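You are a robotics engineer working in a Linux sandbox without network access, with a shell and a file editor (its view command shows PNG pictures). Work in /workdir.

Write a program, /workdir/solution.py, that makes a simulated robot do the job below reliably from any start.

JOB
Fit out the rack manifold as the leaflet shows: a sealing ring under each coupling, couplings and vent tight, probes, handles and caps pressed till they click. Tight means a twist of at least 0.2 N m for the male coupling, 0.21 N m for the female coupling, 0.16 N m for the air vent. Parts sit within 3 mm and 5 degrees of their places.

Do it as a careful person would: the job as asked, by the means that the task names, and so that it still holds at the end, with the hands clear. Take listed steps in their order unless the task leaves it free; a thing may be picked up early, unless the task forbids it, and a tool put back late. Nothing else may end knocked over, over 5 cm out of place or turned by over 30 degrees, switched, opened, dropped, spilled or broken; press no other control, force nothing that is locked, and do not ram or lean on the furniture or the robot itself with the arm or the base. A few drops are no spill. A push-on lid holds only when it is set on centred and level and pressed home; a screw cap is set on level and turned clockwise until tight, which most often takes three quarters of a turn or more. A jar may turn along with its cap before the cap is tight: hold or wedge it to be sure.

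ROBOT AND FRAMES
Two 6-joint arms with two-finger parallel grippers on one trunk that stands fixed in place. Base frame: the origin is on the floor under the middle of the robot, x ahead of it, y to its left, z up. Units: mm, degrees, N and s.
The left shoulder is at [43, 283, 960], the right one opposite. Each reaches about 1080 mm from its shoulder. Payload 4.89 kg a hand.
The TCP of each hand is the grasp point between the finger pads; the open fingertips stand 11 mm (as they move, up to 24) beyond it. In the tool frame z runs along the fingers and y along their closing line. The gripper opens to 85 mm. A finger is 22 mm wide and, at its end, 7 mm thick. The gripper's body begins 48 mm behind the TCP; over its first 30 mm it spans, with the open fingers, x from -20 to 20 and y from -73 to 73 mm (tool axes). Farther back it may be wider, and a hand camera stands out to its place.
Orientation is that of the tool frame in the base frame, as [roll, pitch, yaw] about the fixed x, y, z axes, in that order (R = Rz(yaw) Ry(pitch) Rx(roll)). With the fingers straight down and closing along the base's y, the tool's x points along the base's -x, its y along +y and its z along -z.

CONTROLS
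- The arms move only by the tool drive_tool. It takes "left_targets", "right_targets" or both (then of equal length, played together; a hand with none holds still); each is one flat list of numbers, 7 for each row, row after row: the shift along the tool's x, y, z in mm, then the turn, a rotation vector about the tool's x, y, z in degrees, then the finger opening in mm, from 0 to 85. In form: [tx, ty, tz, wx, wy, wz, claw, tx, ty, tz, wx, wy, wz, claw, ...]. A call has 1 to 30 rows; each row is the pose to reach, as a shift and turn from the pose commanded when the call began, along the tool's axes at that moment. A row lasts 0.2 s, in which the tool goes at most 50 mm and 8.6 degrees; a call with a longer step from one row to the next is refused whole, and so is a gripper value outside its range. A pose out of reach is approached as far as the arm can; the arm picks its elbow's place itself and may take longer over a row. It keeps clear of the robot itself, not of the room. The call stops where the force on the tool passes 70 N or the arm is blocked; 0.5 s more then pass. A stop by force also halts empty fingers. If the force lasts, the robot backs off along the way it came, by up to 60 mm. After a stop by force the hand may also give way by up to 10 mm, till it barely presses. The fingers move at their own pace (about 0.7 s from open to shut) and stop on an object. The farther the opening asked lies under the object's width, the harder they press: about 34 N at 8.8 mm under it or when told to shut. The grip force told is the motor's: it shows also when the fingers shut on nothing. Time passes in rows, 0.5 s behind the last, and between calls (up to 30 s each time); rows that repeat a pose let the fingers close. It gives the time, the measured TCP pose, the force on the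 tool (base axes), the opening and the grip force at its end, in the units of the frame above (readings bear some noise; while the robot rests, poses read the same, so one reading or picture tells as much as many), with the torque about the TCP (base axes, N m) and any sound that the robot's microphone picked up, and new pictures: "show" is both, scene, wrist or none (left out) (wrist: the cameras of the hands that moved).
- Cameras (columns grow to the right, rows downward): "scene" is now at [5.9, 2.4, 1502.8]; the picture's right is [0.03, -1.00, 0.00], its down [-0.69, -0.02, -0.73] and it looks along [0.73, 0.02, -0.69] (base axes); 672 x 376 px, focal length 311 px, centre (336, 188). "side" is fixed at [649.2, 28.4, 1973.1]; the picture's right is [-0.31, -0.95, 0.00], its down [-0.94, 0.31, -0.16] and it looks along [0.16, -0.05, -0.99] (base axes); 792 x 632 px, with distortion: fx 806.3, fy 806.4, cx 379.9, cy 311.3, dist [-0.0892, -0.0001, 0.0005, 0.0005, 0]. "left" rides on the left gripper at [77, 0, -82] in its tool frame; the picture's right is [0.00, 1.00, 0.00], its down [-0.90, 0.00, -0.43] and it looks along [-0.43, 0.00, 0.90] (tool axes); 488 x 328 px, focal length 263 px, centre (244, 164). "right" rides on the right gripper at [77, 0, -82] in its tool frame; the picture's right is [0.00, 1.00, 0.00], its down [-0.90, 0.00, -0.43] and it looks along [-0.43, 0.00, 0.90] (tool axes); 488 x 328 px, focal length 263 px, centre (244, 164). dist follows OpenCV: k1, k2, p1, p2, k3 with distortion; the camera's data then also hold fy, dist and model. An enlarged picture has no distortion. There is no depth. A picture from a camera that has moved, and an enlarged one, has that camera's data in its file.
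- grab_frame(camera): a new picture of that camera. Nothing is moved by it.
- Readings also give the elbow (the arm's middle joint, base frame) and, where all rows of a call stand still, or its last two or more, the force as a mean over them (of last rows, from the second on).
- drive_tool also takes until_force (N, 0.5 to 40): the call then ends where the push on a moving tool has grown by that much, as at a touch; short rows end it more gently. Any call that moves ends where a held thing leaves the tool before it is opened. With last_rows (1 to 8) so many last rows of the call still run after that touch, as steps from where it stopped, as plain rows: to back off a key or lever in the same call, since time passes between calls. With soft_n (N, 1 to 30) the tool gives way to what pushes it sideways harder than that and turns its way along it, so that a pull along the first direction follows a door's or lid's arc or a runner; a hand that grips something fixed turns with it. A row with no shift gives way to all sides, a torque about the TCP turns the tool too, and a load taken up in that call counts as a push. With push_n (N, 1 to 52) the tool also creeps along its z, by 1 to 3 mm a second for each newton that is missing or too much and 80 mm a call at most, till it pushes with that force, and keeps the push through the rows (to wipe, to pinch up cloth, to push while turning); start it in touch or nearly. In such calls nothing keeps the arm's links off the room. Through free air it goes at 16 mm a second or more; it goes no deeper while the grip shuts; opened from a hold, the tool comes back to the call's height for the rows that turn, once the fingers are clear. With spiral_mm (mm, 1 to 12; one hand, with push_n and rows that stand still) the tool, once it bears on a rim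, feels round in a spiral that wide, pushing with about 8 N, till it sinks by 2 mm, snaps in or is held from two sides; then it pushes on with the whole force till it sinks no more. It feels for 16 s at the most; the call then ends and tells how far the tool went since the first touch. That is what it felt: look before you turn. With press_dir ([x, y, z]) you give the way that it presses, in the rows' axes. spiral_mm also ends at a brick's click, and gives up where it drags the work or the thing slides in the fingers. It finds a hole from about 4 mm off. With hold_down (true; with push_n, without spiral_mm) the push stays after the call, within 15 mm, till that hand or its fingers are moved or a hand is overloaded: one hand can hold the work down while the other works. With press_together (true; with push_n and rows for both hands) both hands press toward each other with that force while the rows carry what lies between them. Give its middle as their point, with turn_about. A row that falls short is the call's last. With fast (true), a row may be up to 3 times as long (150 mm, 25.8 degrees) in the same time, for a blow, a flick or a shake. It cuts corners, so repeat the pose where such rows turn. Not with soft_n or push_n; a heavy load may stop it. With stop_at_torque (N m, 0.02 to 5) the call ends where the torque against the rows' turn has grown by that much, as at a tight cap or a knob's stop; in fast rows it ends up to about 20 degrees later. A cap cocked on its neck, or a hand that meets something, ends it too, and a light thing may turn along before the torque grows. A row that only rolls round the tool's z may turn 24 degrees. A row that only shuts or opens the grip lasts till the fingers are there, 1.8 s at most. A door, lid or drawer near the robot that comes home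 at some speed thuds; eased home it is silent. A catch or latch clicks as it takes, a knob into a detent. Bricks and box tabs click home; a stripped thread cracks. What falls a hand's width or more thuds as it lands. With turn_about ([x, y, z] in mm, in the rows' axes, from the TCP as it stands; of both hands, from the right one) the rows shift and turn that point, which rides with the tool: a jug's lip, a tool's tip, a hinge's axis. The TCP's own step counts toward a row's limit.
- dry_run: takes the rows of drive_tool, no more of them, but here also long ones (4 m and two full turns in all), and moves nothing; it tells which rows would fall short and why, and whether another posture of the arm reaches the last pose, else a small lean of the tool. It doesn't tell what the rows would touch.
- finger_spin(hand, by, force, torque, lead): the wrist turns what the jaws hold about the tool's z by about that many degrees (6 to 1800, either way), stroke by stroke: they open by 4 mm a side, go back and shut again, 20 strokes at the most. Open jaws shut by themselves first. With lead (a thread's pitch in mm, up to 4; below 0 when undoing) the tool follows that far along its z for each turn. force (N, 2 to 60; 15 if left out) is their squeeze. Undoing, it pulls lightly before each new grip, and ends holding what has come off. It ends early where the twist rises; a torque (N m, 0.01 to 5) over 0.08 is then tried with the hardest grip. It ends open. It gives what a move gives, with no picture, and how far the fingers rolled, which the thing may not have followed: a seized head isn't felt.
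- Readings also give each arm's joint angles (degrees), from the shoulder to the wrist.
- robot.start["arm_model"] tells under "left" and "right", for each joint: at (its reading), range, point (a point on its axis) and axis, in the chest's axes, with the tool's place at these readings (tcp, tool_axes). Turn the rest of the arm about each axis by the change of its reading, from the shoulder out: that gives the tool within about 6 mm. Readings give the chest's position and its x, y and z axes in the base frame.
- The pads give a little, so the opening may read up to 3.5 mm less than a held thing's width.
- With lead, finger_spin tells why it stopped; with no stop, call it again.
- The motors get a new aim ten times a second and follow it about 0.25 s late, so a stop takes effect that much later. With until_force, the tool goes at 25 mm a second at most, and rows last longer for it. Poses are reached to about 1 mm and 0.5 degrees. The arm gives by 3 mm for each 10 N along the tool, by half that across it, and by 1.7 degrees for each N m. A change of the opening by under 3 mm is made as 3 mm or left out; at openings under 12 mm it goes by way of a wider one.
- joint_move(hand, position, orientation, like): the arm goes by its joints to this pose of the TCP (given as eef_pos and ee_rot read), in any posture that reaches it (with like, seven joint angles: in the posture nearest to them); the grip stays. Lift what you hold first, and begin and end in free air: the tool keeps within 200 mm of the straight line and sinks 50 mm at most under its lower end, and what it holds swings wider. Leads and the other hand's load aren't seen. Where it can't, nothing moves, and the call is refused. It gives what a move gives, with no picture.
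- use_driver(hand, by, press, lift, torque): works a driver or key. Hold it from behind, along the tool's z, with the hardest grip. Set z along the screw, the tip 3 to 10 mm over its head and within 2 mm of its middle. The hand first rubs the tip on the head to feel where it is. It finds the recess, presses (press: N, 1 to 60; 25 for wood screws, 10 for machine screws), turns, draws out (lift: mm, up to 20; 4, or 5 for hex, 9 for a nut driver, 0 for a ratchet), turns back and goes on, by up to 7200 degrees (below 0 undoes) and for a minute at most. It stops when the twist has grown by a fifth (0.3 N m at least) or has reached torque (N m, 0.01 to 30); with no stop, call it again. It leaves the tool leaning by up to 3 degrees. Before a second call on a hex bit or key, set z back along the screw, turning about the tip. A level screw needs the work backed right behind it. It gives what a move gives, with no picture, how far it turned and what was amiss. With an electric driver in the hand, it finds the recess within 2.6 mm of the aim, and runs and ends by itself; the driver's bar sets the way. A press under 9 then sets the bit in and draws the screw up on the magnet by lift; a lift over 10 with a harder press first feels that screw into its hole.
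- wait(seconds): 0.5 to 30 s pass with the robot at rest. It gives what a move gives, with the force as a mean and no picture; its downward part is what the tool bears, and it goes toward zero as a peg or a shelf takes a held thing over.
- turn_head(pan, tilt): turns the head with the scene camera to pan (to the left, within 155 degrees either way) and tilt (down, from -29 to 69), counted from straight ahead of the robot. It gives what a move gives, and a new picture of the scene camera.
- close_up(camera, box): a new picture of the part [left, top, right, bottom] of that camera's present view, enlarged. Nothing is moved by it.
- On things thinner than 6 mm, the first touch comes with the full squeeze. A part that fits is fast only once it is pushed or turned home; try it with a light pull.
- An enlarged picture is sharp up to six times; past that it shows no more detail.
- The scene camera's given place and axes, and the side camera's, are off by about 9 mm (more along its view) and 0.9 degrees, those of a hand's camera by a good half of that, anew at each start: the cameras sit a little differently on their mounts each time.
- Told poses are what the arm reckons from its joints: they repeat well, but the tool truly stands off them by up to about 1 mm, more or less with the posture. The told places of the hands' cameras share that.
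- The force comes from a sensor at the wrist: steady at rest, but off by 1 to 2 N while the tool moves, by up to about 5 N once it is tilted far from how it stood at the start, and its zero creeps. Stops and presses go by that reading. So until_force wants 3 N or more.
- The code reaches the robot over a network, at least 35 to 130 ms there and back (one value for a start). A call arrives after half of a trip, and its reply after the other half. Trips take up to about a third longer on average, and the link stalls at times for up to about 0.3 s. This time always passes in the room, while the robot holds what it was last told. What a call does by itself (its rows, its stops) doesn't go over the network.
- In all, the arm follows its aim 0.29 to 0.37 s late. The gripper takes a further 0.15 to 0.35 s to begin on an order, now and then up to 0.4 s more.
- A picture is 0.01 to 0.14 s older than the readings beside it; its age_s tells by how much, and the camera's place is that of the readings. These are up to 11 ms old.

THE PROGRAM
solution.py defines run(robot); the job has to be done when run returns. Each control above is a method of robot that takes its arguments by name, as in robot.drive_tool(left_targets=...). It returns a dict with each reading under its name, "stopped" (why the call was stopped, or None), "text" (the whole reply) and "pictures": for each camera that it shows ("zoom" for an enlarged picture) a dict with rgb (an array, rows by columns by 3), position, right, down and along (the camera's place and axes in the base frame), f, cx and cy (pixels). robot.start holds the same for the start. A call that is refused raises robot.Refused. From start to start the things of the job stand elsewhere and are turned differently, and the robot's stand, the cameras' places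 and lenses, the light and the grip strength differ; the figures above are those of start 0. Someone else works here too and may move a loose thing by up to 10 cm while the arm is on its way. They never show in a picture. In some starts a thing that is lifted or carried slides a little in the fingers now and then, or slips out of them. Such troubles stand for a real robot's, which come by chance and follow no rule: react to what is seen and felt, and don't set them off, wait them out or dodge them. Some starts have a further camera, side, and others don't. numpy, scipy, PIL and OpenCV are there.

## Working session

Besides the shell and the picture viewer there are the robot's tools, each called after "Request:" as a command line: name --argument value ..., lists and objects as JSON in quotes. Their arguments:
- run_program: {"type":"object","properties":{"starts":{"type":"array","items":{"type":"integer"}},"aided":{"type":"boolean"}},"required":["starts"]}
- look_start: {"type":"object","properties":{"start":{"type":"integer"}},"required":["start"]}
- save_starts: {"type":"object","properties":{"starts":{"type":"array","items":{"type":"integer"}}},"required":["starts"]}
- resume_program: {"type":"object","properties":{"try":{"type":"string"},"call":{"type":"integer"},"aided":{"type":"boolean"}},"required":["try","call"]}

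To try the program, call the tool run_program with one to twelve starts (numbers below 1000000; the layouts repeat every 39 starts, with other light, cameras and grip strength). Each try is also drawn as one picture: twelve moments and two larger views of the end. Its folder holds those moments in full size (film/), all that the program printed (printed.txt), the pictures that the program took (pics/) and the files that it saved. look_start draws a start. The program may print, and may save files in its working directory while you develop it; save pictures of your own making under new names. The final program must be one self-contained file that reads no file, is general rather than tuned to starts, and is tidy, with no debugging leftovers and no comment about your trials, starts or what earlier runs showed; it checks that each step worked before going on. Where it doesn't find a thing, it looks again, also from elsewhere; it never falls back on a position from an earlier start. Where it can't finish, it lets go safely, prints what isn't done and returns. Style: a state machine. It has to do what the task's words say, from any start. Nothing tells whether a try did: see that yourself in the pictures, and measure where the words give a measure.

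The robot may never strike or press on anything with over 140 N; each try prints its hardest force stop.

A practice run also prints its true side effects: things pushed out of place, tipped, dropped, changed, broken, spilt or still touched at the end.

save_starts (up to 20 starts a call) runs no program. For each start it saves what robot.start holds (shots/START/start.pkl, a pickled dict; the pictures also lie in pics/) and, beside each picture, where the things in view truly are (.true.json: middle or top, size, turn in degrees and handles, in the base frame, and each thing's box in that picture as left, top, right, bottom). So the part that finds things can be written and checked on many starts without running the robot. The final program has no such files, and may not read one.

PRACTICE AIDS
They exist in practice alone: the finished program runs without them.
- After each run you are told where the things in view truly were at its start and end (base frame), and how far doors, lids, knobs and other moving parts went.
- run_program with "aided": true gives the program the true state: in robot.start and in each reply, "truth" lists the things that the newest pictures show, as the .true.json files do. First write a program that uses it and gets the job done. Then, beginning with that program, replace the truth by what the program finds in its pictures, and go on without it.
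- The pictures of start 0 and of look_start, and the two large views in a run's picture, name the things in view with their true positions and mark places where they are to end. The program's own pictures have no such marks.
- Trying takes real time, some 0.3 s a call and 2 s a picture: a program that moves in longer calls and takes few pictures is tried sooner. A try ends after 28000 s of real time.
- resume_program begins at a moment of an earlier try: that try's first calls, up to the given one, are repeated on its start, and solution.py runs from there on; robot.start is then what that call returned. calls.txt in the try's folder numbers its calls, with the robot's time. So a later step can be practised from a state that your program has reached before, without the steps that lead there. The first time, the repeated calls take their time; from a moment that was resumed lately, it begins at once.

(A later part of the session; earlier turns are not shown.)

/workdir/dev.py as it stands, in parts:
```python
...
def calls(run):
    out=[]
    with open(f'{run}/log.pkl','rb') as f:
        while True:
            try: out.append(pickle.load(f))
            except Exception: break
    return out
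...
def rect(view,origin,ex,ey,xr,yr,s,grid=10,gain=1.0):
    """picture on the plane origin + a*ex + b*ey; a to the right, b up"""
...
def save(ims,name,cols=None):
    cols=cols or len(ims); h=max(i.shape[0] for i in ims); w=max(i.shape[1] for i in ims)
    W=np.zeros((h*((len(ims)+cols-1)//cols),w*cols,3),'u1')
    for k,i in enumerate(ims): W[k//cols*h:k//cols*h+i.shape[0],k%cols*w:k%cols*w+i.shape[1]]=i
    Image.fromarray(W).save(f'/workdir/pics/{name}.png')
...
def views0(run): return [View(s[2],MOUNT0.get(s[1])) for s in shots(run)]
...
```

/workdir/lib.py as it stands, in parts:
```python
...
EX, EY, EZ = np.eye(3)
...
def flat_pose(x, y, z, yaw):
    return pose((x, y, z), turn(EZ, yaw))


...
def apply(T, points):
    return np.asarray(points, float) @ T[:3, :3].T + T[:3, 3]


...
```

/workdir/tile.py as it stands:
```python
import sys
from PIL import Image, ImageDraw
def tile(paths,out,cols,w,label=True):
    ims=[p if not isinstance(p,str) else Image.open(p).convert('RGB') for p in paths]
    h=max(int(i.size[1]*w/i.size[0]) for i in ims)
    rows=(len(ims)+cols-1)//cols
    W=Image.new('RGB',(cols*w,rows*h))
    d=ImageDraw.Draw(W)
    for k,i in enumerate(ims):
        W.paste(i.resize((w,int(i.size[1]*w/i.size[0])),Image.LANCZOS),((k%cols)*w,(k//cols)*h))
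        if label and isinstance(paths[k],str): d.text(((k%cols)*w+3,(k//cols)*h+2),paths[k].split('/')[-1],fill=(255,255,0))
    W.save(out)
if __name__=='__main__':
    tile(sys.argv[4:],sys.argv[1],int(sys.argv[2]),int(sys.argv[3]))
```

```bash
cd /workdir && cut -c1-200 runs/010_start0/printed.txt | head -3; python3 -c "
from dev import *
V=views0('runs/010_start0')
save([cv2.resize(v.rgb,(317,213),interpolation=cv2.INTER_AREA) for v in V[3:17]],'m1',6)
for n,name,kw,r in calls('runs/010_start0')[44:70]: print(n,name,r.get('clock'),r.get('right_eef_pos'),r.get('right_ft_force'),r.get('right_opening'),r.get('stopped'),[(t['name'][:6],t['centre']) for t in r.get('truth',[]) if 'manif' in t['name'] or 'female' in t['name']], r.get('sound',''))
"
```

```text
grip | n 8 t 76.2 stop None pos [695.5 326.7 783.3] F [-0.9  0.   0.5] tq [ 0.02 -0.15  0.01] open 28.5 grip 18.1 {"left joints allow a turn about the tool's z of": [170.0, -170.0]}
grip | n 28 t 99.6 stop None pos [756.6 332.7 783. ] F [-0.6 -0.1  0.8] tq [ 0.02 -0.11  0.  ] open 28.5 grip 19.8 {"left joints allow a turn about the tool's z of": [170.0, -170.0]}
located [914.63 -62.56 751.82] [-0.57  0.82 -0.01] [0.72 0.72 0.35 0.43]
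44 close_up None None None None None [('rack m', [790.0, 17.0, 777.0]), ('female', [842.0, -290.0, 764.0]), ('female', [831.0, -204.0, 764.0])] 
45 drive_tool 129.7 [899.8, -40.2, 853.9] [0.3, 0.5, -0.1] 35.9 None [('rack m', [790.0, 17.0, 777.0]), ('female', [842.0, -290.0, 764.0]), ('female', [831.0, -204.0, 764.0])] 
46 drive_tool 130.8 [899.8, -40.8, 793.9] [0.1, 1.3, 1.1] 35.9 None [('rack m', [790.0, 17.0, 777.0]), ('female', [842.0, -290.0, 764.0]), ('female', [831.0, -204.0, 764.0])] 
47 drive_tool 133.2 [908.5, -53.0, 768.8] [1.0, 2.4, 1.8] 35.9 None [('rack m', [790.0, 17.0, 777.0]), ('female', [842.0, -290.0, 764.0]), ('female', [831.0, -204.0, 764.0])] 
48 drive_tool 134.1 [908.4, -53.1, 768.7] [2.9, 2.4, 2.8] 35.5 None [('rack m', [790.0, 17.0, 777.0]), ('female', [842.0, -290.0, 764.0]), ('female', [831.0, -204.0, 764.0])] 
49 drive_tool 135.1 [908.3, -53.2, 768.6] [3.9, 2.9, 5.1] 35.5 None [('rack m', [790.0, 17.0, 777.0]), ('female', [842.0, -290.0, 764.0]), ('female', [831.0, -204.0, 764.0])] 
50 drive_tool 136.1 [908.1, -53.2, 768.5] [7.5, 1.9, 4.4] 35.1 None [('rack m', [790.0, 17.0, 777.0]), ('female', [842.0, -290.0, 764.0]), ('female', [831.0, -204.0, 764.0])] 
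51 drive_tool 137.0 [908.1, -53.1, 768.5] [7.6, 1.3, 4.8] 35.1 None [('rack m', [790.0, 17.0, 777.0]), ('female', [842.0, -290.0, 764.0]), ('female', [831.0, -204.0, 764.0])] 
52 drive_tool 138.0 [908.1, -53.1, 768.4] [8.0, 2.0, 6.3] 35.1 None [('rack m', [790.0, 17.0, 777.0]), ('female', [842.0, -290.0, 764.0]), ('female', [831.0, -204.0, 764.0])] 
53 drive_tool 139.0 [908.0, -53.1, 768.4] [7.9, 1.8, 6.1] 35.1 None [('rack m', [790.0, 17.0, 777.0]), ('female', [842.0, -290.0, 764.0]), ('female', [831.0, -204.0, 764.0])] 
54 drive_tool 140.6 [907.2, -52.6, 766.6] [0.6, -0.7, 4.7] 27.8 None [('rack m', [790.0, 17.0, 777.0]), ('female', [842.0, -290.0, 764.0]), ('female', [831.0, -204.0, 764.0])] 
55 close_up None None None None None [('rack m', [790.0, 17.0, 777.0]), ('female', [842.0, -290.0, 764.0]), ('female', [831.0, -204.0, 764.0])] 
56 drive_tool 142.1 [906.6, -51.8, 874.7] [0.2, 0.5, -0.7] 27.8 None [('rack m', [790.0, 17.0, 777.0]), ('female', [842.0, -290.0, 764.0]), ('female', [831.0, -204.0, 764.0])] 
57 drive_tool 145.7 [576.0, -155.1, 889.4] [2.7, -0.9, 0.1] 24.1 None [('rack m', [784.0, 18.0, 777.0]), ('female', [842.0, -290.0, 764.0]), ('female', [831.0, -204.0, 764.0])] 
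58 drive_tool 147.1 [575.0, -153.8, 789.5] [0.2, 0.6, 5.0] 24.1 None [('rack m', [784.0, 18.0, 777.0]), ('female', [845.0, -293.0, 765.0]), ('female', [836.0, -207.0, 765.0])] 
59 close_up None None None None None [('rack m', [784.0, 18.0, 777.0]), ('female', [845.0, -293.0, 765.0]), ('female', [834.0, -206.0, 765.0])] 
60 drive_tool 148.6 [576.1, -154.8, 784.7] [0.4, -0.2, 2.4] 24.1 stopped in row 4 (right hand): the force on the tool changed by as much as was asked; the commanded pose now lies on the row's line, as far along as the tool got [('rack m', [784.0, 18.0, 777.0]), ('female', [845.0, -293.0, 764.0]), ('female', [835.0, -206.0, 764.0])] 
61 drive_tool 150.2 [576.1, -154.8, 784.7] [2.4, -0.8, 0.9] 37.7 None [('rack m', [784.0, 18.0, 777.0]), ('female', [845.0, -293.0, 764.0]), ('female', [835.0, -206.0, 764.0])] 
62 drive_tool 151.8 [617.0, -168.4, 879.9] [2.0, -0.9, 0.6] 37.7 None [('rack m', [784.0, 18.0, 777.0]), ('female', [863.0, -306.0, 765.0]), ('female', [856.0, -218.0, 765.0])] 
63 drive_tool 156.5 [593.2, -196.3, 885.9] [1.7, -0.2, 0.5] 37.7 None [('rack m', [784.0, 18.0, 777.0]), ('female', [863.0, -306.0, 765.0]), ('female', [856.0, -218.0, 765.0])] 
64 drive_tool 157.9 [583.0, -201.7, 896.6] [0.8, -0.9, 0.2] 37.7 None [('rack m', [784.0, 18.0, 777.0]), ('female', [863.0, -306.0, 765.0]), ('female', [856.0, -218.0, 765.0])] 
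65 wait 159.0 [583.1, -201.6, 896.7] [1.1, -0.8, 0.3] 37.7 None [('rack m', [784.0, 18.0, 777.0]), ('female', [863.0, -306.0, 765.0]), ('female', [856.0, -218.0, 765.0])] 
66 close_up None None None None None [('rack m', [784.0, 18.0, 777.0]), ('female', [863.0, -306.0, 765.0]), ('female', [856.0, -218.0, 765.0])] 
67 drive_tool 160.5 [584.0, -101.4, 896.0] [0.6, -1.1, 0.5] 37.7 None [('rack m', [784.0, 18.0, 777.0]), ('female', [863.0, -306.0, 765.0]), ('female', [856.0, -218.0, 765.0])] 
68 wait 161.6 [584.1, -101.8, 896.1] [0.4, -1.4, 0.0] 37.7 None [('rack m', [784.0, 18.0, 777.0]), ('female', [863.0, -306.0, 765.0]), ('female', [856.0, -218.0, 765.0])] 
69 close_up None None None None None [('rack m', [784.0, 18.0, 777.0]), ('female', [863.0, -306.0, 765.0]), ('female', [856.0, -218.0, 765.0])] 
```

View /workdir/pics/m1.png

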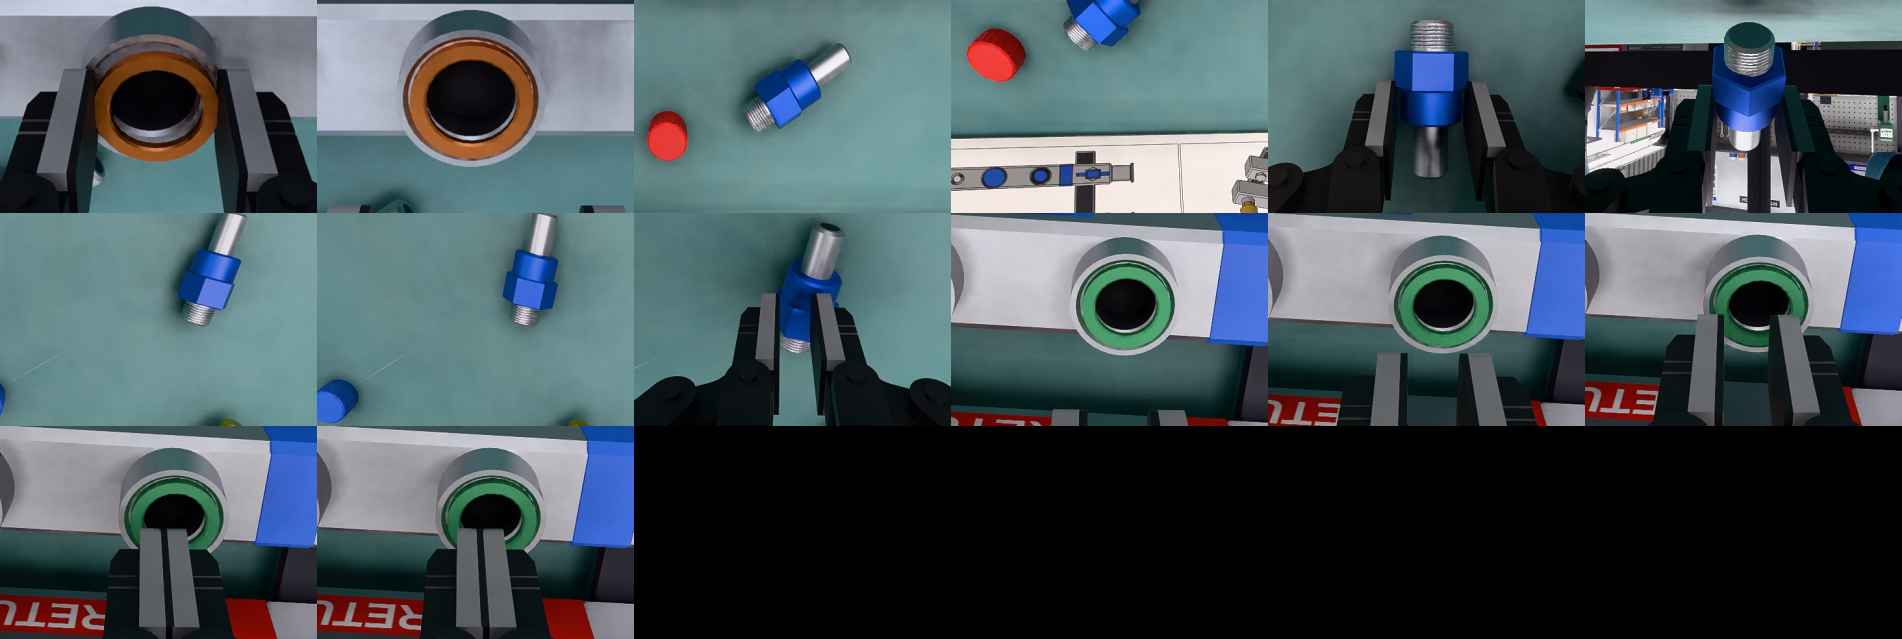

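```bash
cd /workdir
python3 - <<'EOF'
from dev import *
V=views0('runs/008_start0')
# valve stem, boxes, trays: rectified views for measuring
M=flat_pose(790.27,18.85,740,-90.04); ex,ey=M[:3,0],M[:3,1]
v=V[19]; ims=[rect(v,apply(M,[0,-42.2-2.5,0]),ex,EZ,(-125,-88),(50,80),13,5)]
V9=views0('runs/007_start0')
ims.append(rect(V[33],apply(M,[0,0,62]),ex,ey,(-135,-45),(-70,70),3.4,10))
ims.append(rect(V[1],apply(M,[0,0,62]),ex,ey,(-135,-45),(-70,70),3.4,10))
ims.append(rect(V[54],[0,0,803],-EY,EX,(-650,-400),(660,1000),1.45,20))
ims.append(rect(V[55],[0,0,803],-EY,EX,(-650,-400),(660,1000),1.45,20))
save([np.hstack([np.pad(i,((0,500-i.shape[0]),(0,4),(0,0))) for i in ims])],'m1')
EOF
```

```text
(no output)
```

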